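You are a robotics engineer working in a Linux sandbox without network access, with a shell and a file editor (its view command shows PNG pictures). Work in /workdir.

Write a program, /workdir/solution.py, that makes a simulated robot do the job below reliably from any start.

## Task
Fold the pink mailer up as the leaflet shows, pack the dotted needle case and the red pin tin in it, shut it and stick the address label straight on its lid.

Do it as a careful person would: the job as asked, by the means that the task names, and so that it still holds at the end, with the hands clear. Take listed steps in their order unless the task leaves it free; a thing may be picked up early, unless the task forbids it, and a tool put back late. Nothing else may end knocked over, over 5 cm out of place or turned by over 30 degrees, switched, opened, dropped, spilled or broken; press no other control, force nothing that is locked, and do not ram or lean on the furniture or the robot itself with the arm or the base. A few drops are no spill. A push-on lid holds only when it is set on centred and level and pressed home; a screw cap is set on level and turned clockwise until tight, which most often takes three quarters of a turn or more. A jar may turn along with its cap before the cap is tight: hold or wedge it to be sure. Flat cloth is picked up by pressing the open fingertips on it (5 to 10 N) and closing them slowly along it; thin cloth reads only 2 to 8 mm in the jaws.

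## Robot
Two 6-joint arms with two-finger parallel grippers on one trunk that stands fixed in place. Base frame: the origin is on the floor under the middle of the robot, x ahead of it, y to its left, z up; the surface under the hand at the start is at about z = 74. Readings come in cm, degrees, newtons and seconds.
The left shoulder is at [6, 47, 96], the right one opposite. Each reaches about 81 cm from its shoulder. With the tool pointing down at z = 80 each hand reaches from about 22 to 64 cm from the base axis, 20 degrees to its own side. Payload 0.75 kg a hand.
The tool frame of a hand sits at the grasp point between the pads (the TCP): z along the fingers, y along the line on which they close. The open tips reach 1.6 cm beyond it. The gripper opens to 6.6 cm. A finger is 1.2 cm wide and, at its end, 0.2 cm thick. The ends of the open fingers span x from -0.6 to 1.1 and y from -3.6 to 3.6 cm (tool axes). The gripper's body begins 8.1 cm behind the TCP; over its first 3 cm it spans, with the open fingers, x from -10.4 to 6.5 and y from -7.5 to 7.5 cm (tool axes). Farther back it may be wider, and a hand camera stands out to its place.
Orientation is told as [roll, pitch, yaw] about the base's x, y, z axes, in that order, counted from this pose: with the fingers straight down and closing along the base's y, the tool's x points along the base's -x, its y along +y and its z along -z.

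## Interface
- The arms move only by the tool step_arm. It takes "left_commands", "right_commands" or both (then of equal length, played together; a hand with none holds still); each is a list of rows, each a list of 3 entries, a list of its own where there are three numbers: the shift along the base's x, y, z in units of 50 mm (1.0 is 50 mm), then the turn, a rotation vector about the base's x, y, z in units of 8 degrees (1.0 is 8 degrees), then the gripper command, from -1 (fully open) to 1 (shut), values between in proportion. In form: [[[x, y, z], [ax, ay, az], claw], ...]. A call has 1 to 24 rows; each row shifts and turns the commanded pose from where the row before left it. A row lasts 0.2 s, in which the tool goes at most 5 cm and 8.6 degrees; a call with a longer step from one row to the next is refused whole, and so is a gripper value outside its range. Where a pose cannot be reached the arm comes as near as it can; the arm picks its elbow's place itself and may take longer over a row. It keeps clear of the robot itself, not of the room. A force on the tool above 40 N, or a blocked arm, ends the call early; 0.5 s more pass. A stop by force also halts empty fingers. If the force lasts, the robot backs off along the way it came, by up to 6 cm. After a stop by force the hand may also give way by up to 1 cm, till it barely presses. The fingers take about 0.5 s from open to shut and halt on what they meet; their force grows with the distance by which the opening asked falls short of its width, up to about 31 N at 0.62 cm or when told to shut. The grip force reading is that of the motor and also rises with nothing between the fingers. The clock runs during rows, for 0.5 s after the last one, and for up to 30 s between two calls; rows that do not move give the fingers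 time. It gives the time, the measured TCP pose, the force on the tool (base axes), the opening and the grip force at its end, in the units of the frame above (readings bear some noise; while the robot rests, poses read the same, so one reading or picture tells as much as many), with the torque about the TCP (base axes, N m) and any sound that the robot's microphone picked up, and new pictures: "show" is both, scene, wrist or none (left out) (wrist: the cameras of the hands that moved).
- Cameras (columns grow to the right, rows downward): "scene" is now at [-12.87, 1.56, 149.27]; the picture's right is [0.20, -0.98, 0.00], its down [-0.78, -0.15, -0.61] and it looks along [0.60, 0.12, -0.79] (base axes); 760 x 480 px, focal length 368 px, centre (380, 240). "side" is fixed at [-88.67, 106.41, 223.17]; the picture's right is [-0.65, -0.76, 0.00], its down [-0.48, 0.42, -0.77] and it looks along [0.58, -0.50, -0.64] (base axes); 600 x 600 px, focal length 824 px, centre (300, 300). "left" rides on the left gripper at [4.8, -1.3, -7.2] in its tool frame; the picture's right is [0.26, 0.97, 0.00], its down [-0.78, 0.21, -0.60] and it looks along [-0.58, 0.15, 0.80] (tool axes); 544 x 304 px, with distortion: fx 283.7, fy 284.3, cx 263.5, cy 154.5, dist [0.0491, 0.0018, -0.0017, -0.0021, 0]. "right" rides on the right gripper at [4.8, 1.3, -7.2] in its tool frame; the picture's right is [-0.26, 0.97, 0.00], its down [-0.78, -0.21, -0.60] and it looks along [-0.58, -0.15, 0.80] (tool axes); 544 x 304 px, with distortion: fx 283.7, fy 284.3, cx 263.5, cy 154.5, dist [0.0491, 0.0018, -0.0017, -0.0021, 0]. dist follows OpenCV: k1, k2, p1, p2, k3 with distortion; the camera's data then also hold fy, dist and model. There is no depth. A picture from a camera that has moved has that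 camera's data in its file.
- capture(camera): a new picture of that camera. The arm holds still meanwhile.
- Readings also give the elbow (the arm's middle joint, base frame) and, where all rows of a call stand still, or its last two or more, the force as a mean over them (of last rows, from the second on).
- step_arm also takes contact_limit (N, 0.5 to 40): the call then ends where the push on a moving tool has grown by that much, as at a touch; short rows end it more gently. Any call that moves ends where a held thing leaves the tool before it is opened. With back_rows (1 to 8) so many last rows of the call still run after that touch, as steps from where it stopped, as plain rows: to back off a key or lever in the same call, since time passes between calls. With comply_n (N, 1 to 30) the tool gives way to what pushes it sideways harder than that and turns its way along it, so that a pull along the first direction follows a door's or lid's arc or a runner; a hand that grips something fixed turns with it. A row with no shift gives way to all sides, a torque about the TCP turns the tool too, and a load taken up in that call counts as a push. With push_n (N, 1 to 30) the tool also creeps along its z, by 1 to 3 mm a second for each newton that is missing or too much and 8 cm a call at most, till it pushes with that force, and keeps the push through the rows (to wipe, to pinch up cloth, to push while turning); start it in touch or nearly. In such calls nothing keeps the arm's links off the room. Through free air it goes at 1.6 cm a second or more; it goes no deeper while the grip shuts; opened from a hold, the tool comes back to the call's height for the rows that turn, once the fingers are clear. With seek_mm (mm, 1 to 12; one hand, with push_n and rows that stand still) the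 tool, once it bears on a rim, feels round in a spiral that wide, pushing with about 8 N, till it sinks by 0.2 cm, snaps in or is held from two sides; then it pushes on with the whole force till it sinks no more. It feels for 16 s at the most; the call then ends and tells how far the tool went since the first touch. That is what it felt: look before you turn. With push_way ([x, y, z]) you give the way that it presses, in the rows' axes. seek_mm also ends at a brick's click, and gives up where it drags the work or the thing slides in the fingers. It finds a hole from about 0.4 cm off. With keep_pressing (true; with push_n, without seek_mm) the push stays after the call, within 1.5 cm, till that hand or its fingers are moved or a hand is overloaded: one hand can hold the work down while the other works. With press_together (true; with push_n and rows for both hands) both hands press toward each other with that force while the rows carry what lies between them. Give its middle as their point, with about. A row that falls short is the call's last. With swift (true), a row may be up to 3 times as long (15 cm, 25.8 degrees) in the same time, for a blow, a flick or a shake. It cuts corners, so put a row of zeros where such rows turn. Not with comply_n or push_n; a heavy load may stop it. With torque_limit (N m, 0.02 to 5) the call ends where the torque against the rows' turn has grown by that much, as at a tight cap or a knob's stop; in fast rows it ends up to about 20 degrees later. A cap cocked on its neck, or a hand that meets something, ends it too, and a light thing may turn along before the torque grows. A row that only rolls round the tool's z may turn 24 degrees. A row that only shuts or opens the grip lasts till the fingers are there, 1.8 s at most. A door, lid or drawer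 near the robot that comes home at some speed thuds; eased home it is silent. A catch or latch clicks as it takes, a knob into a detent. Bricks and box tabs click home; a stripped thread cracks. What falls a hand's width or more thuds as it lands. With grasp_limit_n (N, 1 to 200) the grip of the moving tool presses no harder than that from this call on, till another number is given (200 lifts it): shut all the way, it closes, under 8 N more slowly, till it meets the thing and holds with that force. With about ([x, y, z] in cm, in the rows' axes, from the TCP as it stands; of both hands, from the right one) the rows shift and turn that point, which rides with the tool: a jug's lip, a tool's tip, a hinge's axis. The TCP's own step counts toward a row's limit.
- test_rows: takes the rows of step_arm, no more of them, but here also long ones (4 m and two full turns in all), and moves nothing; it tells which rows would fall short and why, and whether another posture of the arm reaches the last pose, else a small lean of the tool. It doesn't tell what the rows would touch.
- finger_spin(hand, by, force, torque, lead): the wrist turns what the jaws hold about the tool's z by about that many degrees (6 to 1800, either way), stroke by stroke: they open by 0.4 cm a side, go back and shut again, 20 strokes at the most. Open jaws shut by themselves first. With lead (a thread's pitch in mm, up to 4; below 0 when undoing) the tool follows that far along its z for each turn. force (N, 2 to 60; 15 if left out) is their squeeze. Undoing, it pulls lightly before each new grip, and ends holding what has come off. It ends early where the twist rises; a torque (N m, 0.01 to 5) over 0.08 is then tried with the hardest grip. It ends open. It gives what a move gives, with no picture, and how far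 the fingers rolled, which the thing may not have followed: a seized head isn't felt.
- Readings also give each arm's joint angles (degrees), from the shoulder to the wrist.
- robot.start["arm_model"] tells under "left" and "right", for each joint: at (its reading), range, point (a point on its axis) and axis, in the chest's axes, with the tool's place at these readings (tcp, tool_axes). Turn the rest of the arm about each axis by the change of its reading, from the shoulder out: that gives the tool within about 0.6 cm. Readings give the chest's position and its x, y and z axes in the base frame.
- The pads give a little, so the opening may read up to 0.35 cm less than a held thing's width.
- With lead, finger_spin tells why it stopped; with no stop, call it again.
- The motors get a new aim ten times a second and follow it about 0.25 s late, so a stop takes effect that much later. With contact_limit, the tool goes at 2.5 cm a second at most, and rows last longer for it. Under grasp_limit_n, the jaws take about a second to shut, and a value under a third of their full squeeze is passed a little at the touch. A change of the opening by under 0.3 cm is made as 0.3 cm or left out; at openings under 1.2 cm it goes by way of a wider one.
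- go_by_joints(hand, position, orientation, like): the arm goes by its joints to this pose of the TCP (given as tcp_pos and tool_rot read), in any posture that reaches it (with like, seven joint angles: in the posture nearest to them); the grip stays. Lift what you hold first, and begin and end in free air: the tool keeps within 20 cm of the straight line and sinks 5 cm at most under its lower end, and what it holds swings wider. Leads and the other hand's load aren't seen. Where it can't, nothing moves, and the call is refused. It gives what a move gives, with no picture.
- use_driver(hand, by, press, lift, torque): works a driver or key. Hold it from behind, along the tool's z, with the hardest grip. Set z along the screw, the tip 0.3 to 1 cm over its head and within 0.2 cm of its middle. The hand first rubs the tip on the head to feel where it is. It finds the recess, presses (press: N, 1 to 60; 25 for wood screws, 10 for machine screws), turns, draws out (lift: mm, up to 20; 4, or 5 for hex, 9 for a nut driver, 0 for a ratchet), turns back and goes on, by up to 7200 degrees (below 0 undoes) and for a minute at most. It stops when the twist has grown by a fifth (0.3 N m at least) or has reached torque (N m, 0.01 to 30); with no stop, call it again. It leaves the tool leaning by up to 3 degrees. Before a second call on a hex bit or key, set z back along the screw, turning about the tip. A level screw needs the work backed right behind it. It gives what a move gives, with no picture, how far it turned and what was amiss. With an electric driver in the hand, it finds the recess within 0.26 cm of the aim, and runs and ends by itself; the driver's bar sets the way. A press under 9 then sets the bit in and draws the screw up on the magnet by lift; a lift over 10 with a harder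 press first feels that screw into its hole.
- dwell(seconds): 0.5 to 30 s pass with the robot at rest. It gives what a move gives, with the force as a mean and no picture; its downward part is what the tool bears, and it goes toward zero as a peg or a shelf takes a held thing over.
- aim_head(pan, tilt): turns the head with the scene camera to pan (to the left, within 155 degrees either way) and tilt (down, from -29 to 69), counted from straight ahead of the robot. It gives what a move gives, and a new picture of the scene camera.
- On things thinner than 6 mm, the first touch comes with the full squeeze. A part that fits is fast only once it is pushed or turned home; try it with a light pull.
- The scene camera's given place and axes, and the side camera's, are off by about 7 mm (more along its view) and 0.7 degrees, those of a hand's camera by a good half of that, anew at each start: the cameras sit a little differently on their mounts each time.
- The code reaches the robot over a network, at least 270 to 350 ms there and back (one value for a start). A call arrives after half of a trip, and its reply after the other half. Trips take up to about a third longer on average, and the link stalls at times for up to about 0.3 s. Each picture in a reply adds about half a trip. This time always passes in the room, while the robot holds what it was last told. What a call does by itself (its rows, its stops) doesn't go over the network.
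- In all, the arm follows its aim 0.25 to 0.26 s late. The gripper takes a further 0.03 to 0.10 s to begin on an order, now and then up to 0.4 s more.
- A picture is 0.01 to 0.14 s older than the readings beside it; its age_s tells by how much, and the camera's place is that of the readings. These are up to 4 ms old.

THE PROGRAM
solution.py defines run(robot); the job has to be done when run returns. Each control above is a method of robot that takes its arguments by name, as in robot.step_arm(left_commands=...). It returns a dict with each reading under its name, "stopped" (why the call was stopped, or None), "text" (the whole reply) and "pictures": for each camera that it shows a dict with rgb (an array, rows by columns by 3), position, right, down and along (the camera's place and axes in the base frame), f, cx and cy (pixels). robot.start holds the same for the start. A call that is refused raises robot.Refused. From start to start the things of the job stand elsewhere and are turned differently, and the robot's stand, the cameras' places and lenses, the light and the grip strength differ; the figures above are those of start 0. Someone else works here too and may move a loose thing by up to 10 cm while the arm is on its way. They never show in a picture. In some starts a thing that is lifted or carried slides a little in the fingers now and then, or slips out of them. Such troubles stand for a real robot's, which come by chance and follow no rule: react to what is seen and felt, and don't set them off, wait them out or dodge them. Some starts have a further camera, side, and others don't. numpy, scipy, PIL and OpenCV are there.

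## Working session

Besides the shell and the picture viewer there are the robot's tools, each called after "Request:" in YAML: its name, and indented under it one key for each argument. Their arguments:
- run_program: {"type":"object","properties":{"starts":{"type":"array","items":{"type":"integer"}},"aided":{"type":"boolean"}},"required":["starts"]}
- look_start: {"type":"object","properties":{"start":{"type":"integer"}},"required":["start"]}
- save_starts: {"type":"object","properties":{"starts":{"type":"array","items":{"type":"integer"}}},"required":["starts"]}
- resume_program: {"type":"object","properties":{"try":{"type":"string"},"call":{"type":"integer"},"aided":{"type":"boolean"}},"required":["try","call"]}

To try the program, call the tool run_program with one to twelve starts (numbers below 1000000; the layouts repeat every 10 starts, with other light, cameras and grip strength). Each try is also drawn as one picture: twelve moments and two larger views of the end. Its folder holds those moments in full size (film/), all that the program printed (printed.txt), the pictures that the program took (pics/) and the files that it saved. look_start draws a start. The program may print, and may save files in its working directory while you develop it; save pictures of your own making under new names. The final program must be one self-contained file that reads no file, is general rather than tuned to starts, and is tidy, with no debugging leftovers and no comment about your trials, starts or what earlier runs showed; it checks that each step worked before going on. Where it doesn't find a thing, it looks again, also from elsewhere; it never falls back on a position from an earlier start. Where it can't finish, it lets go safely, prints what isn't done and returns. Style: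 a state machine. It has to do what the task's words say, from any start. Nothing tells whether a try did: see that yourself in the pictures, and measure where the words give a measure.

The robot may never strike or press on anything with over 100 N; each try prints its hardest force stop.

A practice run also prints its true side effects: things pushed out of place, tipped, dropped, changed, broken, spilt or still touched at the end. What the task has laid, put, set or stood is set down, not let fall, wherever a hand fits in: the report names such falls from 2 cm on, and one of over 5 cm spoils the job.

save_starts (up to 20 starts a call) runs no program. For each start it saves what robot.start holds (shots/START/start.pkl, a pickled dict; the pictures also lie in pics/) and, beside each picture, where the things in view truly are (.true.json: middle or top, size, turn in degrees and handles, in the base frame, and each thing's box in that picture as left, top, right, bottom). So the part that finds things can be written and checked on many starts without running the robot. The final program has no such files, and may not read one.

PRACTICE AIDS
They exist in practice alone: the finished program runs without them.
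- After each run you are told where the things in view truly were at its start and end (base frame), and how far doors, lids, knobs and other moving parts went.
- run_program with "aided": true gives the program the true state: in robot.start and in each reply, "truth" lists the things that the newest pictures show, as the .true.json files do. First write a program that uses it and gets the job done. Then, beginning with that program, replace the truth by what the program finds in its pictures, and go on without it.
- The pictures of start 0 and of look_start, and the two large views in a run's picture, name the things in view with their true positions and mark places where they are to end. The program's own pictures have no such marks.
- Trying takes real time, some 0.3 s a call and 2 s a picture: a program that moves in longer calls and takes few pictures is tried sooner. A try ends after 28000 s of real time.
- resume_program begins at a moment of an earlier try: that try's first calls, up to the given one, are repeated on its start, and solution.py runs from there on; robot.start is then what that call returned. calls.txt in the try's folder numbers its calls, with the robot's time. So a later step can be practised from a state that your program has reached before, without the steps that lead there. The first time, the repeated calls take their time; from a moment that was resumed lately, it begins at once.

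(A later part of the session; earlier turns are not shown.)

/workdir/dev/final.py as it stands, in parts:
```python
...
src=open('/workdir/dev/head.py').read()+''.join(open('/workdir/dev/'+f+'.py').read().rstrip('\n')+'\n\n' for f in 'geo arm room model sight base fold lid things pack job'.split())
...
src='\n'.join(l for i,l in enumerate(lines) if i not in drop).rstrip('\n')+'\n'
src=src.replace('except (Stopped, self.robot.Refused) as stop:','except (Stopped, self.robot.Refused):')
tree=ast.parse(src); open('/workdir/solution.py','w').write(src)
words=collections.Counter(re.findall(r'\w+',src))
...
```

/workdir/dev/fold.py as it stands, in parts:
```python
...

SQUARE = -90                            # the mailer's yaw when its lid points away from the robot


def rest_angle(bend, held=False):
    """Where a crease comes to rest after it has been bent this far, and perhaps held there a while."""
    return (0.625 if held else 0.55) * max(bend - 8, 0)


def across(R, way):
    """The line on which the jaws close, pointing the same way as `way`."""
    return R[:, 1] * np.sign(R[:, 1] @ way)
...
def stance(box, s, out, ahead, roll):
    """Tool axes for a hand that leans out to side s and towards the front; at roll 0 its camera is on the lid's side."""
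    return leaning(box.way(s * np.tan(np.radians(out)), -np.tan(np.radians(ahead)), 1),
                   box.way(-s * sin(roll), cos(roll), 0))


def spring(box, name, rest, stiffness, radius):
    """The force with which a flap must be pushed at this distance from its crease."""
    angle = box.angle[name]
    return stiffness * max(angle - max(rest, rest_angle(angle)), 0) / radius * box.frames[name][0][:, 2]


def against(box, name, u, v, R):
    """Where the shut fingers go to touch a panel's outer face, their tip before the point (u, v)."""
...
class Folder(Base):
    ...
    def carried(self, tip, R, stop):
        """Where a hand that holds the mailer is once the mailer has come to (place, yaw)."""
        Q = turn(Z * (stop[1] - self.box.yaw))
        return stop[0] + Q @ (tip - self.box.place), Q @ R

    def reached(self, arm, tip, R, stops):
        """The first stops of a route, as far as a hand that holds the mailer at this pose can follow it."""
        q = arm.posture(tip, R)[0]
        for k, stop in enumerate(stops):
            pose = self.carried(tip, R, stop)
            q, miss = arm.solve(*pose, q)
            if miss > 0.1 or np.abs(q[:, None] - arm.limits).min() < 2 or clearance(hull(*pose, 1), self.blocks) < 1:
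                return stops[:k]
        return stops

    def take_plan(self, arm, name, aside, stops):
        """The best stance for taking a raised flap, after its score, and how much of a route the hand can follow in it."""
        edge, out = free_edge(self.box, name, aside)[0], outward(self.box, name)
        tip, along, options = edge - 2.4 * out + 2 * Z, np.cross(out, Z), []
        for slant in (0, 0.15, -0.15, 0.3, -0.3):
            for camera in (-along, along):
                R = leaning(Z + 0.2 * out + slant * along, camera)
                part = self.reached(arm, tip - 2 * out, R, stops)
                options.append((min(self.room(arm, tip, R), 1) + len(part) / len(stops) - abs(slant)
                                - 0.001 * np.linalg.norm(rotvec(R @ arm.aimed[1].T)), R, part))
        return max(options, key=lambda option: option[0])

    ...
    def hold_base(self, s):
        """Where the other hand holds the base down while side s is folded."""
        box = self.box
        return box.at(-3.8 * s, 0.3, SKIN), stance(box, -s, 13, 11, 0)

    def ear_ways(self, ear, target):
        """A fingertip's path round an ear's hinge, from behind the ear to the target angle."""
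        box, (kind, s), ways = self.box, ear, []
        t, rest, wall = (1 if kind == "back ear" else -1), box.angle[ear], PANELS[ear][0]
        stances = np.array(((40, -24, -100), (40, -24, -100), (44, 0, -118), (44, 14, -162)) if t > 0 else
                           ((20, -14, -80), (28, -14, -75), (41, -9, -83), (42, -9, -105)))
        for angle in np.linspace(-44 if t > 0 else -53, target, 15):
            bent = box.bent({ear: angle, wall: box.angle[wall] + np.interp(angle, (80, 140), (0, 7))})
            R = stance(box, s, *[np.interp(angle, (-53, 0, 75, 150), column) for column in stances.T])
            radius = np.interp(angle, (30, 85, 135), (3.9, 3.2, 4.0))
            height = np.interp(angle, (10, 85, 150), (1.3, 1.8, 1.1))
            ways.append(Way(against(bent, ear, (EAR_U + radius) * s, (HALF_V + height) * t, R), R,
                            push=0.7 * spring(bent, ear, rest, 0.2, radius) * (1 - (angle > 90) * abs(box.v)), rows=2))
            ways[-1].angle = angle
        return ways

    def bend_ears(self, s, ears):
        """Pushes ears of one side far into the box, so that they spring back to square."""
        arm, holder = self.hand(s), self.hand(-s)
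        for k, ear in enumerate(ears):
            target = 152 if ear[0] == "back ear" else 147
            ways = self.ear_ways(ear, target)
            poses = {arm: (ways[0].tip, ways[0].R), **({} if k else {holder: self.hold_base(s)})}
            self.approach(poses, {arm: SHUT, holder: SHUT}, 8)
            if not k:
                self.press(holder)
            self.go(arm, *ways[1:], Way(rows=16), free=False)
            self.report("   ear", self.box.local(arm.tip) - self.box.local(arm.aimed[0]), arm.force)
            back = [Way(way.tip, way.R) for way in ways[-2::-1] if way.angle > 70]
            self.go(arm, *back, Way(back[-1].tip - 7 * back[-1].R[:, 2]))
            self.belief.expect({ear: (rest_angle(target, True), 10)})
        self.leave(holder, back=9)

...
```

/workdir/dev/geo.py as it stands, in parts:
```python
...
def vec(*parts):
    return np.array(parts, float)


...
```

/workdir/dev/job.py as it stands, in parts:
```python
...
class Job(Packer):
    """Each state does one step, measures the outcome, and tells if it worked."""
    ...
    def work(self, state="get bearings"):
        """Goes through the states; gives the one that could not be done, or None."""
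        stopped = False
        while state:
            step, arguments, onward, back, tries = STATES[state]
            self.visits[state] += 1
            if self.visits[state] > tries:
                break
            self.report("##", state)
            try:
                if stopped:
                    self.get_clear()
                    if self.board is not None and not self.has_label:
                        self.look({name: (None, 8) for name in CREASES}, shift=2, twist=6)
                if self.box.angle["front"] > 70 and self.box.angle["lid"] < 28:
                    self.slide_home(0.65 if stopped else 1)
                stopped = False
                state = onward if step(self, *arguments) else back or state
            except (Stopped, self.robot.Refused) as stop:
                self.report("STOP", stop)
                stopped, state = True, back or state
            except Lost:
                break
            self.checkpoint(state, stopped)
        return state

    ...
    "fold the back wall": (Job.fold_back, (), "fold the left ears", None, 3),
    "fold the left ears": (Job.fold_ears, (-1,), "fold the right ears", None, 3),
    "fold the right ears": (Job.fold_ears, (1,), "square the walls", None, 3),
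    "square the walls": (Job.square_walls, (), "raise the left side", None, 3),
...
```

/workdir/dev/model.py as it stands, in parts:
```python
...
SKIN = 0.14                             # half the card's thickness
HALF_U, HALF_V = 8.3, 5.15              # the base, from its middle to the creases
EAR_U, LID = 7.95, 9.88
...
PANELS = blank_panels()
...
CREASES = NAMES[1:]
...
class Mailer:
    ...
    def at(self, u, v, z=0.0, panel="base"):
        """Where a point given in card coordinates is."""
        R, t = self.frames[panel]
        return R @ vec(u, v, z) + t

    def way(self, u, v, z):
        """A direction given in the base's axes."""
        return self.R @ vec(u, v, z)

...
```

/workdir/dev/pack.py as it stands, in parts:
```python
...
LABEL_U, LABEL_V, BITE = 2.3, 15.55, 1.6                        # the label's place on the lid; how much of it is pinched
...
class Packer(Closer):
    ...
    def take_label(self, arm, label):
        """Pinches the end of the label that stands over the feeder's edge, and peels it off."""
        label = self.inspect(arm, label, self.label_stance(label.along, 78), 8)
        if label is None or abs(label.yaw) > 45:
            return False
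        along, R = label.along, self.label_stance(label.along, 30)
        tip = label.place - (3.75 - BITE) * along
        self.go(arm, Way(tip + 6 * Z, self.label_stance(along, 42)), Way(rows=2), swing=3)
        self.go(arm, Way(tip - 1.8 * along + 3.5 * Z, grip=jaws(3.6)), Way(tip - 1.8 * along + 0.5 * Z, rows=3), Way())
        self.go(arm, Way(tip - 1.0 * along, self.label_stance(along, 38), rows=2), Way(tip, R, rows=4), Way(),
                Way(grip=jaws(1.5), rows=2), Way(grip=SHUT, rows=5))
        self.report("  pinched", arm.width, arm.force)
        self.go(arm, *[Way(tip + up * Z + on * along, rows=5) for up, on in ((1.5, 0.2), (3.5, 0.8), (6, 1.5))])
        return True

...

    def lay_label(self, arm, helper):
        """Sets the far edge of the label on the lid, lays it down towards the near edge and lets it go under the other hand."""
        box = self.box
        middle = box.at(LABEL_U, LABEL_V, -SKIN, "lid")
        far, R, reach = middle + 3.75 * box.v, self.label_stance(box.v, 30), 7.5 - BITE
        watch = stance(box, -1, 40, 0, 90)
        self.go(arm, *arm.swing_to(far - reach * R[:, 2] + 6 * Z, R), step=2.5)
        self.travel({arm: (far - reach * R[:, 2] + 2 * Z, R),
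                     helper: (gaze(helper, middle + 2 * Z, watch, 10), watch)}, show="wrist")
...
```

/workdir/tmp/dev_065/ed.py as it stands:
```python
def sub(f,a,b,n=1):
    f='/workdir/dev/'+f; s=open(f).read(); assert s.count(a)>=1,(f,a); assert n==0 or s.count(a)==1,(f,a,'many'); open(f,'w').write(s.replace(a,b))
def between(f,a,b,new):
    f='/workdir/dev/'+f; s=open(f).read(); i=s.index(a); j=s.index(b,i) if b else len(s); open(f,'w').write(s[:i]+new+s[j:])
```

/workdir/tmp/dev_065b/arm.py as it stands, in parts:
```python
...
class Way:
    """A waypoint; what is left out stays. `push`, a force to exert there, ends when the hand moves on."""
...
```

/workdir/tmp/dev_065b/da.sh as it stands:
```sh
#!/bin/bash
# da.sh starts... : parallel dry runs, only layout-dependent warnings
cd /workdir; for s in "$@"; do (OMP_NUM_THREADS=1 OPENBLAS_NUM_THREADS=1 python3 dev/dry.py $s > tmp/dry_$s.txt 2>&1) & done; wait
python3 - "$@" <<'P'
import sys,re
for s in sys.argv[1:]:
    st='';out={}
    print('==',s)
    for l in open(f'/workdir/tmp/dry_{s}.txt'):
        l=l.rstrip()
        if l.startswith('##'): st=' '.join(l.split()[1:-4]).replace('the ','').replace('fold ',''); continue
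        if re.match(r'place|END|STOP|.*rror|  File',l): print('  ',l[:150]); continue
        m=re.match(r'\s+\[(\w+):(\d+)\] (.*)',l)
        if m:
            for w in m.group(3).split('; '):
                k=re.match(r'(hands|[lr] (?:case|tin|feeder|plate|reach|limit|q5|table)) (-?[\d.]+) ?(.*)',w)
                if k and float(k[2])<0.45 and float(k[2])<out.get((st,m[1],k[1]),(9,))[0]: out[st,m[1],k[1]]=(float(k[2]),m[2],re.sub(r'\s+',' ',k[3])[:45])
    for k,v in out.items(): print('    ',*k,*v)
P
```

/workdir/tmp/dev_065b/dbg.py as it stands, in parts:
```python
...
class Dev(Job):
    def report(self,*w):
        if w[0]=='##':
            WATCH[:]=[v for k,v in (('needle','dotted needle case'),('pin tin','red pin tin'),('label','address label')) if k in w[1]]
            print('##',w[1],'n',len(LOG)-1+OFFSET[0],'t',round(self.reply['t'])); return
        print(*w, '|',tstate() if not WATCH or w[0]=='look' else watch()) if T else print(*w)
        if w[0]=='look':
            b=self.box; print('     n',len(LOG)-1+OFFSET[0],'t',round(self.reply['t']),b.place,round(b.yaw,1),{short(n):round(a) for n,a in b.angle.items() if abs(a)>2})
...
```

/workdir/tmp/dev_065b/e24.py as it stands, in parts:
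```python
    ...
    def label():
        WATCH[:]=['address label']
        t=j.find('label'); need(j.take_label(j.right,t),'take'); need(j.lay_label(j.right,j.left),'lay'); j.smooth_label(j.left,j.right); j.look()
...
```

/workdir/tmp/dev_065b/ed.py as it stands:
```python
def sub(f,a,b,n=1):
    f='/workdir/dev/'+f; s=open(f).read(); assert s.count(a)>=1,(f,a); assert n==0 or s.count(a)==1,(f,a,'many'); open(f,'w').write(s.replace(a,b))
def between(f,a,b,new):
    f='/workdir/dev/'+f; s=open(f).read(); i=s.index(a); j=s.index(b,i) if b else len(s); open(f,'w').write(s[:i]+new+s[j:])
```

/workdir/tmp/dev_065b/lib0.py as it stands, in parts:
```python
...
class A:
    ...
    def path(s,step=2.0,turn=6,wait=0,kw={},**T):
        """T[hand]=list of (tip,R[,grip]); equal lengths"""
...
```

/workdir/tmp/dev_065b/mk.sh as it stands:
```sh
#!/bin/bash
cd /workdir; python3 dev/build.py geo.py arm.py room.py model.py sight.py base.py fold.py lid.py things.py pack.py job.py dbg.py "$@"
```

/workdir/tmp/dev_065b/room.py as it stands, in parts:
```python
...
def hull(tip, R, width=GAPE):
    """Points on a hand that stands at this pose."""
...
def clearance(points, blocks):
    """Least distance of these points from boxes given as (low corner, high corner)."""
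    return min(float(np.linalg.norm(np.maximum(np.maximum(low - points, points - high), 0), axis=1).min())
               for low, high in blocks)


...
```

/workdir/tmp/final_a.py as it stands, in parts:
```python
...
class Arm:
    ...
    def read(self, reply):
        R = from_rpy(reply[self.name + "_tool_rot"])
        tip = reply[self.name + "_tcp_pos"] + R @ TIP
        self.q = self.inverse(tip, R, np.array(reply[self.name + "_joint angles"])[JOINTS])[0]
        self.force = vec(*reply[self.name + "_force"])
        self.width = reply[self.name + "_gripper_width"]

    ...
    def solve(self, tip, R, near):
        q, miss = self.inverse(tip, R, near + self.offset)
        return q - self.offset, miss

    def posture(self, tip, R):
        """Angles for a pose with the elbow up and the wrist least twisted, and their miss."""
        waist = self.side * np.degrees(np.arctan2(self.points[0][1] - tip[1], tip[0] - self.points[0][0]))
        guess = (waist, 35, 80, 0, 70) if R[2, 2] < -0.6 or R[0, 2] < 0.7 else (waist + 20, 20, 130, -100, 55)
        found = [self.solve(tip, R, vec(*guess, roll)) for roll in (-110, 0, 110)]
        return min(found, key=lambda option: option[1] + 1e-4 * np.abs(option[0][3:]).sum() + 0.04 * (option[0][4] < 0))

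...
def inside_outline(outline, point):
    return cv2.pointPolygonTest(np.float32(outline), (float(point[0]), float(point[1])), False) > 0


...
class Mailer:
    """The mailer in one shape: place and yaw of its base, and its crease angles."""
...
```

View /workdir/tmp/a.png

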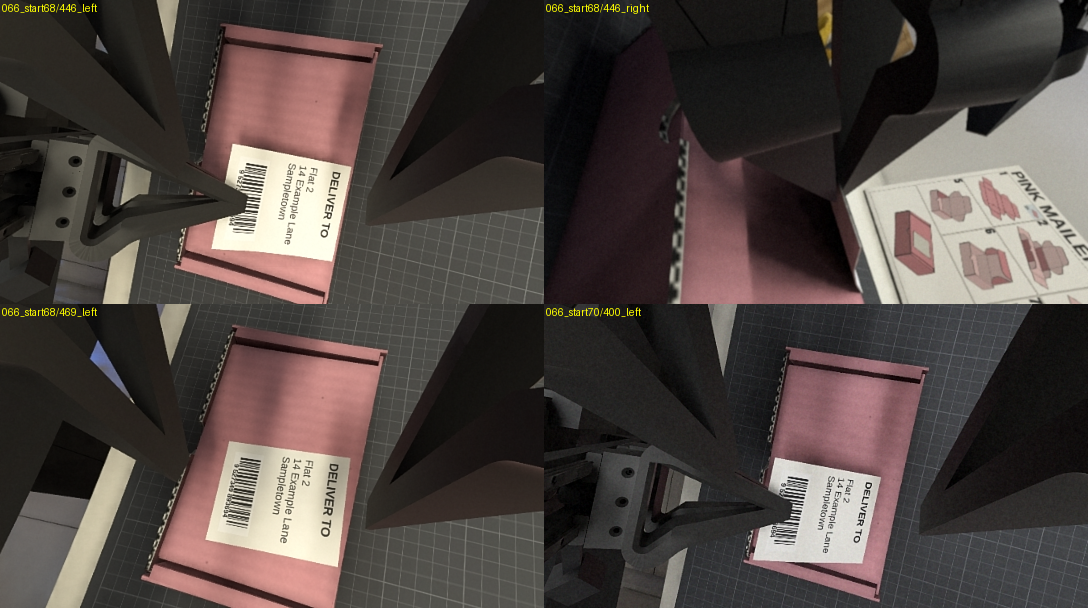

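```bash
cd /workdir; for s in $(seq 68 79); do echo "$s $(awk '/^## shut the lid/{f=1} /^## fetch/{f=0} f' runs/066_start$s/out.txt | grep 'guess\|  n ' | sed "s/|.*//; s/'Ro'.*//" | tr '\n' ' ' | sed 's/  */ /g')"; done; sed -n '/^class Belief/,$p' dev/sight.py
```

```text
68  guess 1.0 n 365 t 1159 [35.25 -1.54 74.97] -91.0 {'front': 91, 'back': 92, 'lid': -16, 'tuck': 64, guess 0.84 guess 0.86 n 380 t 1201 [35.29 -1.57 74.98] -90.8 {'front': 92, 'back': 92, 'lid': 114, 'tuck': 43, 
69  guess 0.79 guess 0.75 n 361 t 1102 [35.47 -1.6 75.11] -88.7 {'front': 91, 'back': 92, 'lid': 86, 'tuck': 92, 
70  guess 0.88 guess 0.76 n 339 t 1039 [35.75 -1.6 75.04] -90.2 {'front': 90, 'back': 91, 'lid': 86, 'tuck': 92, 
71  guess 0.9 guess 0.82 n 367 t 1156 [35.99 -1.91 75. ] -89.0 {'front': 90, 'back': 91, 'lid': 87, 'tuck': 92, 
72  guess 0.81 guess 0.74 n 365 t 1144 [35.28 -1.93 74.94] -91.2 {'front': 90, 'back': 92, 'lid': 86, 'tuck': 92, 
73  guess 0.85 guess 0.81 n 333 t 1062 [35.34 -1.82 75.05] -91.0 {'front': 90, 'back': 93, 'lid': 92, 'tuck': 92, 
74  guess 0.91 guess 0.85 n 350 t 1094 [36.14 -1.23 75.03] -89.5 {'front': 90, 'back': 92, 'lid': 86, 'tuck': 92, 
75  guess 0.86 guess 0.73 n 389 t 1194 [35.75 0.02 75.32] -90.9 {'front': 90, 'back': 92, 'lid': 87, 'tuck': 92, 
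76  guess 0.91 guess 0.8 n 331 t 1013 [35.22 -0.68 75.15] -95.3 {'front': 90, 'back': 91, 'lid': 87, 'tuck': 92, 
77  guess 0.89 guess 0.79 n 331 t 1013 [35.83 -1.85 74.96] -92.4 {'front': 90, 'back': 92, 'lid': 86, 'tuck': 92, 
78  guess 0.84 guess 0.79 n 344 t 1067 [35.71 -1.43 75.15] -89.4 {'front': 90, 'back': 91, 'lid': 86, 'tuck': 92, 
79  guess 0.97 n 385 t 1223 [36.21 -1.19 75.14] -89.6 {'front': 89, 'back': 92, 'lid': 86, 'tuck': 92, 
class Belief:
    """Kalman filter over the arms' and cameras' errors and the mailer's pose and creases."""

    def __init__(self):
        self.state = np.zeros(ANGLES[-1] + 1)
        self.state[POSE] = 36, 0, 75, -90
        sigma = np.full(len(self.state), 0.3)
        for hand in HANDS:
            sigma[JOINT[hand]], sigma[MOUNT[hand]] = (1, 1, 1, 2.5, 2.5, 2.5), (0.4, 0.3, 0.4, 0.4, 0.4, 0.4)
        sigma[MOUNT["scene"]], sigma[POSE] = (0.7, 0.7, 0.9, 0.6, 0.6, 0.6), (3, 3, 0.5, 5)
        self.cover = np.diag(sigma ** 2)

    def copy(self):
        return copy.deepcopy(self)

    @staticmethod
    def shape(state):
        return Mailer(state[POSE[:3]], state[POSE[3]], state[ANGLES])

    @property
    def box(self):
        return self.shape(self.state)

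    def assume(self, index, value, sigma):
        self.state[index] = value
        self.cover[index, :] = self.cover[:, index] = 0
        self.cover[index, index] = np.square(sigma)

    def expect(self, angles):
        """Takes creases to stand at {name: (angle, doubt)}; an angle of None stays as it is."""
        for name, (angle, doubt) in angles.items():
            self.assume(CREASE[name], self.state[CREASE[name]] if angle is None else angle, doubt)

    def loosen(self, shift, twist):
        """The mailer may have moved by about this much, and its creases a little."""
        self.cover[POSE, POSE] += np.square([shift, shift, 0, twist])
        self.cover[ANGLES, ANGLES] = np.maximum(self.cover[ANGLES, ANGLES], 4)

    def sigma(self, name):
        return float(np.sqrt(self.cover[CREASE[name], CREASE[name]]))

    def slopes(self, view, box, index, points, normals):
        """How far each part of the state moves each edge in the picture."""
        pixels = view.project(points)
        slope = np.stack([((view.project(points + 0.01 * e) - pixels) * normals).sum(1) for e in np.eye(3)], 1) / 0.01
        H = np.zeros((len(points), len(self.state)))

        def torque(about):
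            return np.radians(np.cross(points - about, slope))

        H[:, MOUNT[view.name]] = H[:, SHAKE[view.name]] = -np.hstack([slope @ view.tool, torque(view.place) @ view.tool])
        if view.arm is not None:
            H[:, JOINT[view.name]] = -np.hstack([slope, torque(view.tip)]) @ view.jacobian
        H[:, POSE] = np.column_stack([slope, torque(box.place) @ Z])
        for name, (point, axis) in box.hinges.items():
            carried = np.array([name in box.chains[other] for other in NAMES])[EDGE_PANEL[index]]
            H[:, CREASE[name]] = carried * (torque(point) @ axis)
        return H

    def misses(self, view, box, reach):
        """How far each edge lies from the nearest step in the picture, and the slopes of those that have one."""
        index, points, pixels, normals = view.outline(box)
        shifts = np.arange(-reach, reach + 0.1, 0.5)
        steps = view.steps(pixels, normals, shifts)
        peak = (steps >= np.roll(steps, 1, 1)) & (steps > np.roll(steps, -1, 1)) & (steps > 0.13)
        peak[:, [0, -1]] = False
        found = peak.any(1)
        best = (peak * np.minimum(steps, 0.45) / (1 + (shifts / reach) ** 2)).argmax(1)[found]
        a, b, c = (steps[found][np.arange(len(best)), best + d] for d in (-1, 0, 1))
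        return (shifts[best] + 0.25 * (a - c) / (a - 2 * b + c - 1e-9),
                self.slopes(view, box, index[found], points[found], normals[found]))

    def fit(self, views, state, reaches):
        """Pulls the state onto the edges in the pictures; gives it with its covariance."""
        total = prior = np.linalg.inv(self.cover)
        for reach in reaches:
            parts, box = [], self.shape(state)
            for view in views:
                view.correct(state)
                parts.append(self.misses(view, box, reach if view.arm else 0.5 * reach + 0.5))
            miss, H = (np.concatenate(part) for part in zip(*parts))
            step = np.zeros(len(state))
            for width in (reach, reach / 2, reach / 3, reach / 4):
                weight = 1 / (1 + ((miss - H @ step) / max(width, 1)) ** 2) ** 2 / (1 + reach / 4) ** 2
                total = prior + H.T @ (weight[:, None] * H)
                step = np.linalg.solve(total, H.T @ (weight * miss) + prior @ (self.state - state))
            state = state + step
        for view in views:
            view.correct(state)
        return state, np.linalg.inv(total)

    def matched(self, views, twist, reach):
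        """The likeliest state in which the mailer, turned by twist, covers the pink in the pictures."""
        state = self.state.copy()
        state[POSE[3]] += twist
        for reach in (reach, 16):
            box, H, shifts = self.shape(state), [], []
            for view in views:
                view.correct(state)
                index, points, _, _ = view.outline(box)
                if len(index) > 12:
                    H += [self.slopes(view, box, index, points, np.tile(e, (len(index), 1))).mean(0) for e in np.eye(2)]
                    shifts += list(view.match(box, reach)[0])
            if H:
                H = np.array(H)
                state += self.cover @ H.T @ np.linalg.solve(H @ self.cover @ H.T + 16 * np.eye(len(H)), shifts)
        return state

    def sweep(self, views, box, name):
        """The angle of one crease at which its panels fit the pictures best."""
        moving = [other for other in NAMES if name in box.chains[other]]
        panels = [NAMES.index(other) for other in moving]
        spare = [view.card * (1 - view.silhouette(box, set(NAMES) - set(moving))) for view in views]

        def score(angle):
            bent, total = box.bent({name: angle}), 0.0
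            for view, pink in zip(views, spare):
                _, _, pixels, normals = view.outline(bent, panels)
                total += (np.clip(view.steps(pixels, normals, (-2, 0, 2)).max(1) / 0.3, 0, 1) - 0.35).sum()
                total += 0.1 * (view.silhouette(bent, moving) * pink).sum()
            return total - min(((angle - self.state[CREASE[name]]) / max(self.sigma(name), 4)) ** 2, 9)

        rough = max(np.r_[np.arange(-42 if "ear" in name[0] else 0, 121, 6.0), box.angle[name]], key=score)
        return max(rough + np.arange(-4.0, 5, 2), key=score)

    @staticmethod
    def agreement(views, box, panels=None):
        return np.sum([view.agreement(box, panels) for view in views], axis=0)

    def settle(self, views, state):
        """Fits the pictures from a rough state, seeking out creases that are in doubt; gives the share that agrees."""
        state = self.fit(views, state, (18, 12, 8, 5))[0]
        for name in CREASES:
            box = self.shape(state)
            agree, count = self.agreement(views, box, [NAMES.index(name)])
            if agree < 0.5 * count - 2 or (self.sigma(name) > 4 and agree < 0.7 * count + 2):
                state[CREASE[name]] = angle = self.sweep(views, box, name)
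                if abs(angle - self.state[CREASE[name]]) > 2 * self.sigma(name):
                    self.assume(CREASE[name], angle, 5)
        self.state, self.cover = self.fit(views, state, (7, 5, 4, 3, 3))
        agree, count = self.agreement(views, self.box)
        return agree / max(count, 40)

    def observe(self, views, twists=(0,), reach=50):
        """Takes in pictures of the mailer, if they fit it; gives the share of its edges that agree."""
        for view in views:
            self.assume(SHAKE[view.name], 0, (0.06, 0.06, 0.06, 0.1, 0.1, 0.1) if view.arm else 0.02)
        best, share = self, 0.0
        for twist in twists:
            trial = self.copy()
            found = trial.settle(views, trial.matched(views, twist, reach))
            if found > share:
                best, share = trial, found
            if share > 0.88:
                break
        if share > FITS:
            self.state, self.cover = best.state, best.cover
        return share

    def search(self, view, span):
        """Finds the mailer, in the shape that it is taken to have, anywhere in the head's picture."""
        view.correct(self.state)
        state = self.state.copy()
        for span, step in ((span, 10), (9, 3)):
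            tries = []
            for yaw in state[POSE[3]] + np.arange(-span, span, step):
                box = Mailer(state[POSE[:3]], yaw, state[ANGLES])
                shift, score = view.match(box, 120)
                tries.append((score, yaw, *view.on_plane(view.project(box.place) + shift, box.place[2])[:2]))
            _, yaw, x, y = max(tries)
            state[POSE[[0, 1, 3]]] = x, y, wrap(yaw)
        self.assume(POSE[[0, 1, 3]], state[POSE[[0, 1, 3]]], (2, 2, 5))
        return self.observe([view], reach=12)
```

```bash
cd /workdir; cat dev/room.py; cp -r dev tmp/dev_066; cat > tmp/e1.py <<'E'
import sys; sys.path.insert(0,'/workdir/dev')
from ed import sub,between
between('fold.py','    def ear_ways(self','    def bend_ears','''    def ear_ways(self, ear, target, stances):
        """A fingertip's path round an ear's hinge, from behind the ear to the target angle."""
        box, (kind, s), ways = self.box, ear, []
        t, rest, wall = (1 if kind == "back ear" else -1), box.angle[ear], PANELS[ear][0]
        angles, *columns = np.transpose(stances)
        for angle in np.linspace(-44 if t > 0 else -53, target, 15):
            bent = box.bent({ear: angle, wall: box.angle[wall] + np.interp(angle, (80, 140), (0, 7))})
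            R = stance(box, s, *[np.interp(angle, angles, column) for column in columns])
            radius = np.interp(angle, (30, 85, 135), (3.9, 3.2, 4.0))
            height = np.interp(angle, (10, 85, 150), (1.3, 1.8, 1.1))
            ways.append(Way(against(bent, ear, (EAR_U + radius) * s, (HALF_V + height) * t, R), R,
                            push=0.7 * spring(bent, ear, rest, 0.2, radius) * (1 - (angle > 90) * abs(box.v)), rows=2))
            ways[-1].angle = angle
        return ways

''')
sub('fold.py','''            ways = self.ear_ways(ear, target)
''','''            for stances in EAR_STANCES[ear[0]]:
                ways = self.ear_ways(ear, target, stances)
                if self.followed(arm, [(way.tip, way.R) for way in ways], 1.8) == len(ways):
                    break
''')
between('fold.py','    def reached(self','    def take_plan','''    def followed(self, arm, poses, margin):
        """How many of these poses a shut hand can take in a row, this far from the furniture."""
        q = arm.posture(*poses[0])[0]
        for k, pose in enumerate(poses):
            q, miss = arm.solve(*pose, q)
            if miss > 0.1 or np.abs(q[:, None] - arm.limits).min() < 2 or clearance(hull(*pose, 0), self.blocks) < margin:
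                return k
        return len(poses)

    def reached(self, arm, tip, R, stops):
        """The first stops of a route, as far as a hand that holds the mailer at this pose can follow it."""
        q = arm.posture(tip, R)[0]
        for k, stop in enumerate(stops):
            pose = self.carried(tip, R, stop)
            q, miss = arm.solve(*pose, q)
            if miss > 0.1 or np.abs(q[:, None] - arm.limits).min() < 2 or clearance(hull(*pose, 1), self.blocks) < 1:
                return stops[:k]
        return stops

''')
between('fold.py','    def followed(self','    def take_plan','''    def followed(self, arm, start, poses, width, margin):
        """How many of these poses a hand can take in a row after a first one, keeping this far from the furniture."""
        q = arm.posture(*start)[0]
        for k, pose in enumerate(poses):
            q, miss = arm.solve(*pose, q)
            if miss > 0.1 or np.abs(q[:, None] - arm.limits).min() < 2 or clearance(hull(*pose, width), self.blocks) < margin:
                return k
        return len(poses)

    def reached(self, arm, tip, R, stops):
        """The first stops of a route, as far as a hand that holds the mailer at this pose can follow it."""
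        return stops[:self.followed(arm, (tip, R), [self.carried(tip, R, stop) for stop in stops], 1, 1)]

''')
sub('fold.py','''                if self.followed(arm, [(way.tip, way.R) for way in ways], 1.8) == len(ways):
''','''                path = [(way.tip, way.R) for way in ways]
                if self.followed(arm, path[0], path, 0, 1.8) == len(path):
''')
sub('fold.py','''points away from the robot
''','''points away from the robot

# Stances for pushing an ear round, as rows of (its angle, out, ahead, roll). The earlier ones touch a front ear
# lower down, which keeps its wall from tipping; the later ones need less room in front of the mailer.
EAR_STANCES = {
    "back ear": [((0, 40, -24, -100), (75, 44, 0, -118), (150, 44, 14, -162))],
    "front ear": [((-53, 20, -14, -80), (-10, 35, -8, -60), (15, 37, -6, -60), (75, 42, -7, -76), (150, 42, -9, -105)),
                  ((-53, 20, -14, -80), (-15, 27, -13, -68), (15, 36, -8, -58), (75, 42, -8, -80), (150, 42, -9, -105)),
                  ((-53, 20, -14, -80), (0, 28, -14, -75), (75, 41, -9, -83), (150, 42, -9, -105))]}
''')
sub('sight.py','''        rough = max(np.r_[np.arange(-42 if "ear" in name[0] else 0, 121, 6.0), box.angle[name]], key=score)
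''','''        angles = np.arange(-42 if "ear" in name[0] else 0, 91 if name == "lid" else 121, 6.0)
        rough = max(np.r_[angles, box.angle[name]], key=score)
''')
sub('pack.py','''        tip = label.place - (3.75 - BITE) * along
''','''        tip = label.place - (3.75 - BITE) * along + 0.3 * Z
''')
sub('pack.py','''        box = self.box
        middle = box.at(LABEL_U, LABEL_V, -SKIN, "lid")
''','''        box, middle = self.box, self.label_place()
''')
sub('pack.py','''        box = self.box
        middle, R = box.at(LABEL_U, LABEL_V, -SKIN, "lid"), stance(box, -1, 22, 0, 90)
''','''        box, middle, R = self.box, self.label_place(), stance(self.box, -1, 22, 0, 90)
''')
sub('pack.py','''    def lay_label(self''','''    def label_place(self):
        """Where the middle of the label goes on the shut lid."""
        return self.box.bent({"back": 91.5, "lid": 86.5}).at(LABEL_U, LABEL_V, -SKIN, "lid")

    def lay_label(self''')
sub('job.py','''"fold the right ears", None, 3),
    "fold the right ears": (Job.fold_ears, (1,), "square the walls", None, 3),''','''"fold the right ears", None, 5),
    "fold the right ears": (Job.fold_ears, (1,), "square the walls", None, 5),''')
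E
python3 tmp/e1.py; dev/mk.sh; cat > tmp/t8.py <<'E'
exec(open('/workdir/tmp/t1.py').read().split("ang=dict")[0])
ang=dict.fromkeys(CREASES,0.); ang.update({'front':85,'back':80,('inner',1):17,('inner',-1):17,('front ear',1):-30,('front ear',-1):-30,('back ear',1):84,('back ear',-1):84})
blocks=[(vec(-30,-70,70),vec(18,70,83.3))]
def contact(box,name,u,v,R):
    axes = box.frames[name][0]
    fingers = np.array([(x, y * (0.2 + 0.25 * back), -back) for back in np.arange(0, 6, 0.1) for y in (-1, 1)
                        for x in np.linspace(-0.6 - 0.42 * back, 0.6 + 0.15 * back, 15)]) @ R.T @ axes
    z,x,y= max((z,x,y) for x, y, z in fingers if inside_outline(PANELS[name][3], (u + x, v + y)))
    return abs(u+x)-EAR_U,abs(v+y)-HALF_V
class F(Folder):
    def __init__(s,box): s.b=box; s.blocks=blocks
    box=property(lambda s:s.b)
first=True
for x,y,yaw in ((36.7,-5.5,-88),(37.5,2.7,-90),(34.2,3.4,-99),(36.4,.4,-90),(36.7,5.5,-90),(34.5,.1,-96),(36.2,-.2,-95),(34.9,2.2,-97),(37.2,-6.1,-85),(35.5,-4,-91),(35.5,4,-90)):
    box=Mailer(vec(x,y,75.04),yaw,[ang[c] for c in CREASES]); f=F(box); out=[]
    for s,arm in ((-1,L),(1,Rt)):
        for st_ in EAR_STANCES['front ear']:
            ways=f.ear_ways(('front ear',s),147,st_); path=[(w.tip,w.R) for w in ways]
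            q=arm.posture(*path[0])[0]; Q=[]
            for p in path: q=arm.solve(*p,q)[0]; Q.append(q)
            Q=np.array(Q)
            out.append(f"{f.followed(arm,path[0],path,0,1.8):2} c{min(clearance(hull(*p,0),blocks) for p in path):.1f} l{np.abs(Q[:,:,None]-arm.limits).min():.0f} d{np.abs(np.diff(Q,axis=0)).max():.0f}")
            if first and s<0:
                print([ '%d:%.1f/%.1f'%(w.angle,*contact(box.bent({('front ear',s):w.angle}),('front ear',s),(EAR_U+np.interp(w.angle,(30,85,135),(3.9,3.2,4)))*s,-(HALF_V+np.interp(w.angle,(10,85,150),(1.3,1.8,1.1))),w.R)) for w in ways[:11]])
        out.append('||')
    first=False
    print(x,y,yaw,' | '.join(out))
E
python3 tmp/t8.py
```

```text
# --------------------------------------------------------------- clearance

def hull(tip, R, width=GAPE):
    """Points on a hand that stands at this pose."""
    points = [(x, side * (width / 2 + 0.2 * back), back) for side in (-1, 1) for back in range(0, 10, 2)
              for x in (-0.6 - 0.35 * back, 0.6 + 0.15 * back)]
    points += [(x, y, back) for x in (-3, 2.3) for y in np.linspace(-7.5, 7.5, 9) for back in (9.7, 12)]
    points += [(x, y, back) for y in (-2.3, 0, 2.3) for x, back in (
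        (4, 8.3), (6.2, 8.3), (6.2, 10.3), (-6, 13), (-8.7, 11.5), (-10.6, 12.3), (-9.7, 14.5), (-6, 15.5))]
    points += [(x, y, back) for x in (-3, 3) for y in (-3, 3) for back in range(14, 27, 3)]
    return tip + (np.array(points) * (1, 1, -1)) @ R.T


def gap(points, others):
    return float(np.sqrt(((points[:, None] - others) ** 2).sum(-1).min()))


def ease(arm, tip, R):
    """Degrees by which a pose keeps the joints off their ends and the wrist off straight; the shoulder needs more, to press."""
    q, miss = arm.posture(tip, R)
    return float(min(np.abs(q[:, None] - arm.limits).min(), arm.limits[1, 1] - q[1] - 2, abs(q[4])) - 20 * miss)


def clearance(points, blocks):
    """Least distance of these points from boxes given as (low corner, high corner)."""
    return min(float(np.linalg.norm(np.maximum(np.maximum(low - points, points - high), 0), axis=1).min())
               for low, high in blocks)


def crowding(cards, blocks, things):
    """How badly each set of points on the board runs into blocks and, less so, into loose things."""
    cost = sum(np.maximum(2 - np.maximum(low - cards, cards - high)[..., :2].max(-1).min(-1), 0) for low, high in blocks)
    for thing in things:
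        cost = cost + 0.25 * np.maximum(thing.radius + 0.5 - np.linalg.norm(cards - thing.place, axis=-1).min(-1), 0)
    return cost
['-53:3.2/4.5', '-38:4.2/3.9', '-24:4.7/3.6', '-10:4.7/3.4', '4:4.7/3.4', '18:4.7/3.0', '32:4.0/4.0', '47:3.3/2.0', '61:3.3/2.1', '75:3.3/2.1', '89:3.4/2.1']
['-53:3.2/4.5', '-38:4.1/4.0', '-24:4.7/3.6', '-10:4.7/3.5', '4:4.7/3.6', '18:4.7/3.4', '32:4.0/4.0', '47:4.1/3.9', '61:3.3/2.0', '75:3.3/2.1', '89:3.5/2.1']
['-53:3.2/4.5', '-38:4.2/4.0', '-24:4.6/3.7', '-10:4.7/3.7', '4:4.6/3.7', '18:4.0/4.1', '32:4.3/3.9', '47:4.3/3.8', '61:3.4/2.0', '75:3.4/2.1', '89:3.5/2.1']
36.7 -5.5 -88 15 c3.1 l27 d27 | 15 c3.4 l27 d19 | 15 c3.4 l27 d8 | || | 15 c4.1 l16 d25 | 15 c4.2 l19 d18 | 15 c4.2 l34 d9 | ||
37.5 2.7 -90 15 c4.3 l21 d25 | 15 c4.5 l24 d18 | 15 c4.5 l32 d8 | || | 15 c4.3 l28 d26 | 15 c4.5 l28 d19 | 15 c4.5 l28 d8 | ||
34.2 3.4 -99 15 c3.7 l18 d23 | 15 c3.7 l21 d17 | 15 c3.7 l33 d8 | || |  0 c0.0 l22 d36 |  0 c0.7 l28 d25 |  0 c1.2 l32 d11 | ||
36.4 0.4 -90 15 c3.4 l23 d26 | 15 c3.5 l26 d19 | 15 c3.5 l32 d9 | || | 15 c3.4 l24 d26 | 15 c3.5 l28 d19 | 15 c3.5 l31 d9 | ||
36.7 5.5 -90 15 c3.7 l15 d25 | 15 c3.8 l19 d19 | 15 c3.8 l35 d9 | || | 15 c3.7 l26 d26 | 15 c3.8 l26 d19 | 15 c3.8 l26 d8 | ||
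34.5 0.1 -96 15 c3.3 l22 d24 | 15 c3.3 l26 d18 | 15 c3.3 l31 d8 | || |  1 c0.7 l18 d31 |  1 c1.2 l22 d23 |  1 c1.5 l34 d10 | ||
36.2 -0.2 -95 15 c4.4 l25 d24 | 15 c4.5 l28 d17 | 15 c4.5 l30 d8 | || | 15 c1.8 l21 d29 | 15 c2.3 l25 d21 | 15 c2.4 l33 d10 | ||
34.9 2.2 -97 15 c3.8 l20 d24 | 15 c3.8 l23 d17 | 15 c3.8 l32 d8 | || |  1 c0.7 l22 d33 |  1 c1.3 l27 d23 |  1 c1.6 l32 d10 | ||
37.2 -6.1 -85 15 c2.8 l27 d29 | 15 c3.2 l27 d20 | 15 c3.2 l27 d9 | || | 15 c5.1 l17 d23 | 15 c5.4 l20 d17 | 15 c5.4 l33 d8 | ||
35.5 -4 -91 15 c2.8 l28 d26 | 15 c3.0 l28 d19 | 15 c3.0 l28 d8 | || | 15 c2.2 l15 d27 | 15 c2.6 l19 d20 | 15 c2.7 l35 d9 | ||
35.5 4 -90 15 c2.5 l16 d26 | 15 c2.8 l19 d19 | 15 c2.8 l35 d9 | || | 15 c2.5 l29 d27 | 15 c2.8 l29 d19 | 15 c2.8 l29 d9 | ||
```

```bash
cd /workdir; cat > tmp/e1.py <<'E'
import sys; sys.path.insert(0,'/workdir/dev')
from ed import sub,between
sub('fold.py','''(-10, 35, -8, -60), (15, 37, -6, -60), (75, 42, -7, -76), (150''','''(-12, 35, -9, -60), (15, 39, -4, -62), (75, 42, -6, -76), (150''')
sub('fold.py','''(-15, 27, -13, -68), (15, 36, -8, -58), (75''','''(-20, 28, -13, -66), (5, 35, -10, -56), (75''')
sub('fold.py','''            if miss > 0.1 or np.abs(q[:, None] - arm.limits).min() < 2 or clearance(hull(*pose, width), self.blocks) < margin:
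''','''            if (miss > 0.1 or np.abs(q[:, None] - arm.limits).min() < 2 or abs(q[4]) < 9
                    or clearance(hull(*pose, width), self.blocks) < margin):
''')
E
python3 tmp/e1.py; dev/mk.sh; sed -i 's/ l{np.abs(Q\[:,:,None\]-arm.limits).min():.0f}/ l{np.abs(Q[:,:,None]-arm.limits).min():.0f} s{np.abs(Q[:,4]).min():.0f}/' tmp/t8.py; python3 tmp/t8.py
```

```text
['-53:3.2/4.5', '-38:4.2/3.9', '-24:4.7/3.6', '-10:4.7/3.4', '4:4.7/3.6', '18:4.7/1.8', '32:4.1/4.0', '47:3.3/2.0', '61:3.3/2.1', '75:3.3/2.2', '89:3.4/2.1']
['-53:3.2/4.5', '-38:4.1/3.9', '-24:4.7/3.6', '-10:4.7/3.4', '4:4.7/3.6', '18:4.7/3.7', '32:4.1/4.0', '47:4.1/3.9', '61:3.3/2.0', '75:3.3/2.1', '89:3.5/2.1']
['-53:3.2/4.5', '-38:4.2/4.0', '-24:4.6/3.7', '-10:4.7/3.7', '4:4.6/3.7', '18:4.0/4.1', '32:4.3/3.9', '47:4.3/3.8', '61:3.4/2.0', '75:3.4/2.1', '89:3.5/2.1']
36.7 -5.5 -88 15 c3.1 l27 s28 d26 | 15 c3.4 l27 s32 d20 | 15 c3.4 l27 s33 d8 | || | 15 c4.2 l11 s34 d25 | 15 c4.2 l20 s37 d18 | 15 c4.2 l34 s38 d9 | ||
37.5 2.7 -90 15 c4.4 l15 s33 d26 | 15 c4.5 l25 s36 d18 | 15 c4.5 l32 s38 d8 | || | 15 c4.4 l24 s31 d25 | 15 c4.5 l28 s35 d19 | 15 c4.5 l28 s36 d8 | ||
34.2 3.4 -99 15 c3.7 l13 s37 d24 | 15 c3.7 l21 s40 d17 | 15 c3.7 l33 s41 d8 | || |  0 c0.0 l12 s21 d33 |  0 c0.2 l32 s24 d25 |  0 c1.2 l32 s25 d11 | ||
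36.4 0.4 -90 15 c3.4 l17 s31 d26 | 15 c3.5 l28 s35 d19 | 15 c3.5 l32 s36 d9 | || | 15 c3.4 l18 s31 d26 | 15 c3.5 l29 s34 d19 | 15 c3.5 l31 s36 d9 | ||
36.7 5.5 -90 15 c3.7 l9 s33 d26 | 15 c3.8 l20 s35 d18 | 15 c3.8 l35 s37 d9 | || | 15 c3.7 l26 s30 d25 | 15 c3.8 l26 s34 d19 | 15 c3.8 l26 s35 d8 | ||
34.5 0.1 -96 15 c3.3 l17 s35 d25 | 15 c3.3 l27 s38 d18 | 15 c3.3 l31 s40 d8 | || |  1 c0.7 l9 s25 d31 |  1 c1.1 l25 s28 d22 |  1 c1.5 l34 s30 d10 | ||
36.2 -0.2 -95 15 c4.4 l19 s35 d24 | 15 c4.5 l29 s39 d18 | 15 c4.5 l30 s40 d8 | || | 15 c1.9 l13 s27 d29 | 15 c2.2 l27 s30 d21 | 15 c2.4 l33 s32 d10 | ||
34.9 2.2 -97 15 c3.8 l15 s36 d24 | 15 c3.8 l24 s39 d17 | 15 c3.8 l32 s40 d8 | || |  1 c0.7 l13 s24 d31 |  1 c1.1 l30 s26 d23 |  1 c1.6 l32 s28 d10 | ||
37.2 -6.1 -85 15 c2.8 l27 s25 d27 | 15 c3.1 l27 s29 d21 | 15 c3.2 l27 s31 d9 | || | 15 c5.1 l12 s37 d24 | 15 c5.4 l20 s40 d17 | 15 c5.4 l33 s41 d8 | ||
35.5 -4 -91 15 c2.8 l24 s30 d26 | 15 c3.0 l28 s34 d19 | 15 c3.0 l28 s35 d8 | || | 15 c2.3 l9 s30 d28 | 15 c2.6 l20 s33 d19 | 15 c2.7 l35 s35 d9 | ||
35.5 4 -90 15 c2.5 l9 s31 d27 | 15 c2.8 l21 s34 d19 | 15 c2.8 l35 s36 d9 | || | 15 c2.5 l23 s29 d26 | 15 c2.8 l29 s33 d20 | 15 c2.8 l29 s34 d9 | ||
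```

```bash
cd /workdir; cat > tmp/e1.py <<'E'
import sys; sys.path.insert(0,'/workdir/dev')
from ed import sub,between
sub('fold.py','''            if (miss > 0.1 or np.abs(q[:, None] - arm.limits).min() < 2 or abs(q[4]) < 9
                    or clearance(hull(*pose, width), self.blocks) < margin):
''','''            if miss > 0.1 or np.abs(q[:, None] - arm.limits).min() < 2 or clearance(hull(*pose, width), self.blocks) < margin:
''')
sub('job.py','''            self.report("##", state)
''','''            if self.visits[state] > 1:
                print(f"Once more: {state}.")
            self.report("##", state)
''')
sub('job.py','''            except (Stopped, self.robot.Refused) as stop:
''','''            except (Stopped, self.robot.Refused) as stop:
                print(f"Interrupted: {stop}")
''')
s=open('/workdir/dev/final.py').read()
s=s.replace("src=src.replace('except (Stopped, self.robot.Refused) as stop:','except (Stopped, self.robot.Refused):')\n","")
open('/workdir/dev/final.py','w').write(s)
E
python3 tmp/e1.py; python3 dev/final.py; dev/mk.sh; dev/da.sh 0 1 2 3 4 6 7 8; nproc
```

```text
2188 lines; longest 130 ; over 130: []
== 0
   place (array([35.5,  2.8, 75. ]), -90) right left ('back ear', -1)
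   END None {} 961
     stick label on insist r plate 0.3 320 rail@3
== 1
   place (array([35.5,  1.8, 75. ]), -90) left left ('back ear', -1)
   END None {} 952
     stick label on insist r plate 0.3 320 rail@3
== 2
   place (array([35.5,  5.2, 75. ]), -90) left left ('back ear', -1)
   END None {} 950
     back wall bend_back l tin 0.4 1271 d405@6
     fetch label take_label r plate 0.4 1823 rail@1
     stick label on insist r plate 0.3 320 rail@3
== 3
   place (array([35.5,  5. , 75. ]), -90) left left ('back ear', -1)
   END None {} 953
     stick label on insist r plate 0.3 320 rail@3
== 4
   place (array([35.5, -0.4, 75. ]), -90) right left ('back ear', -1)
   END None {} 942
== 6
   place (array([35.5, -0.8, 75. ]), -90) left left ('back ear', -1)
   END None {} 942
     back wall bend_back l case 0.2 1271 d405@7
== 7
   place (array([35.5,  1.9, 75. ]), -90) left left ('back ear', -1)
   END None {} 950
     stick label on insist r plate 0.3 320 rail@3
== 8
   place (array([35.5, -3.6, 75. ]), -90) right left ('back ear', -1)
   END None {} 945
2
```

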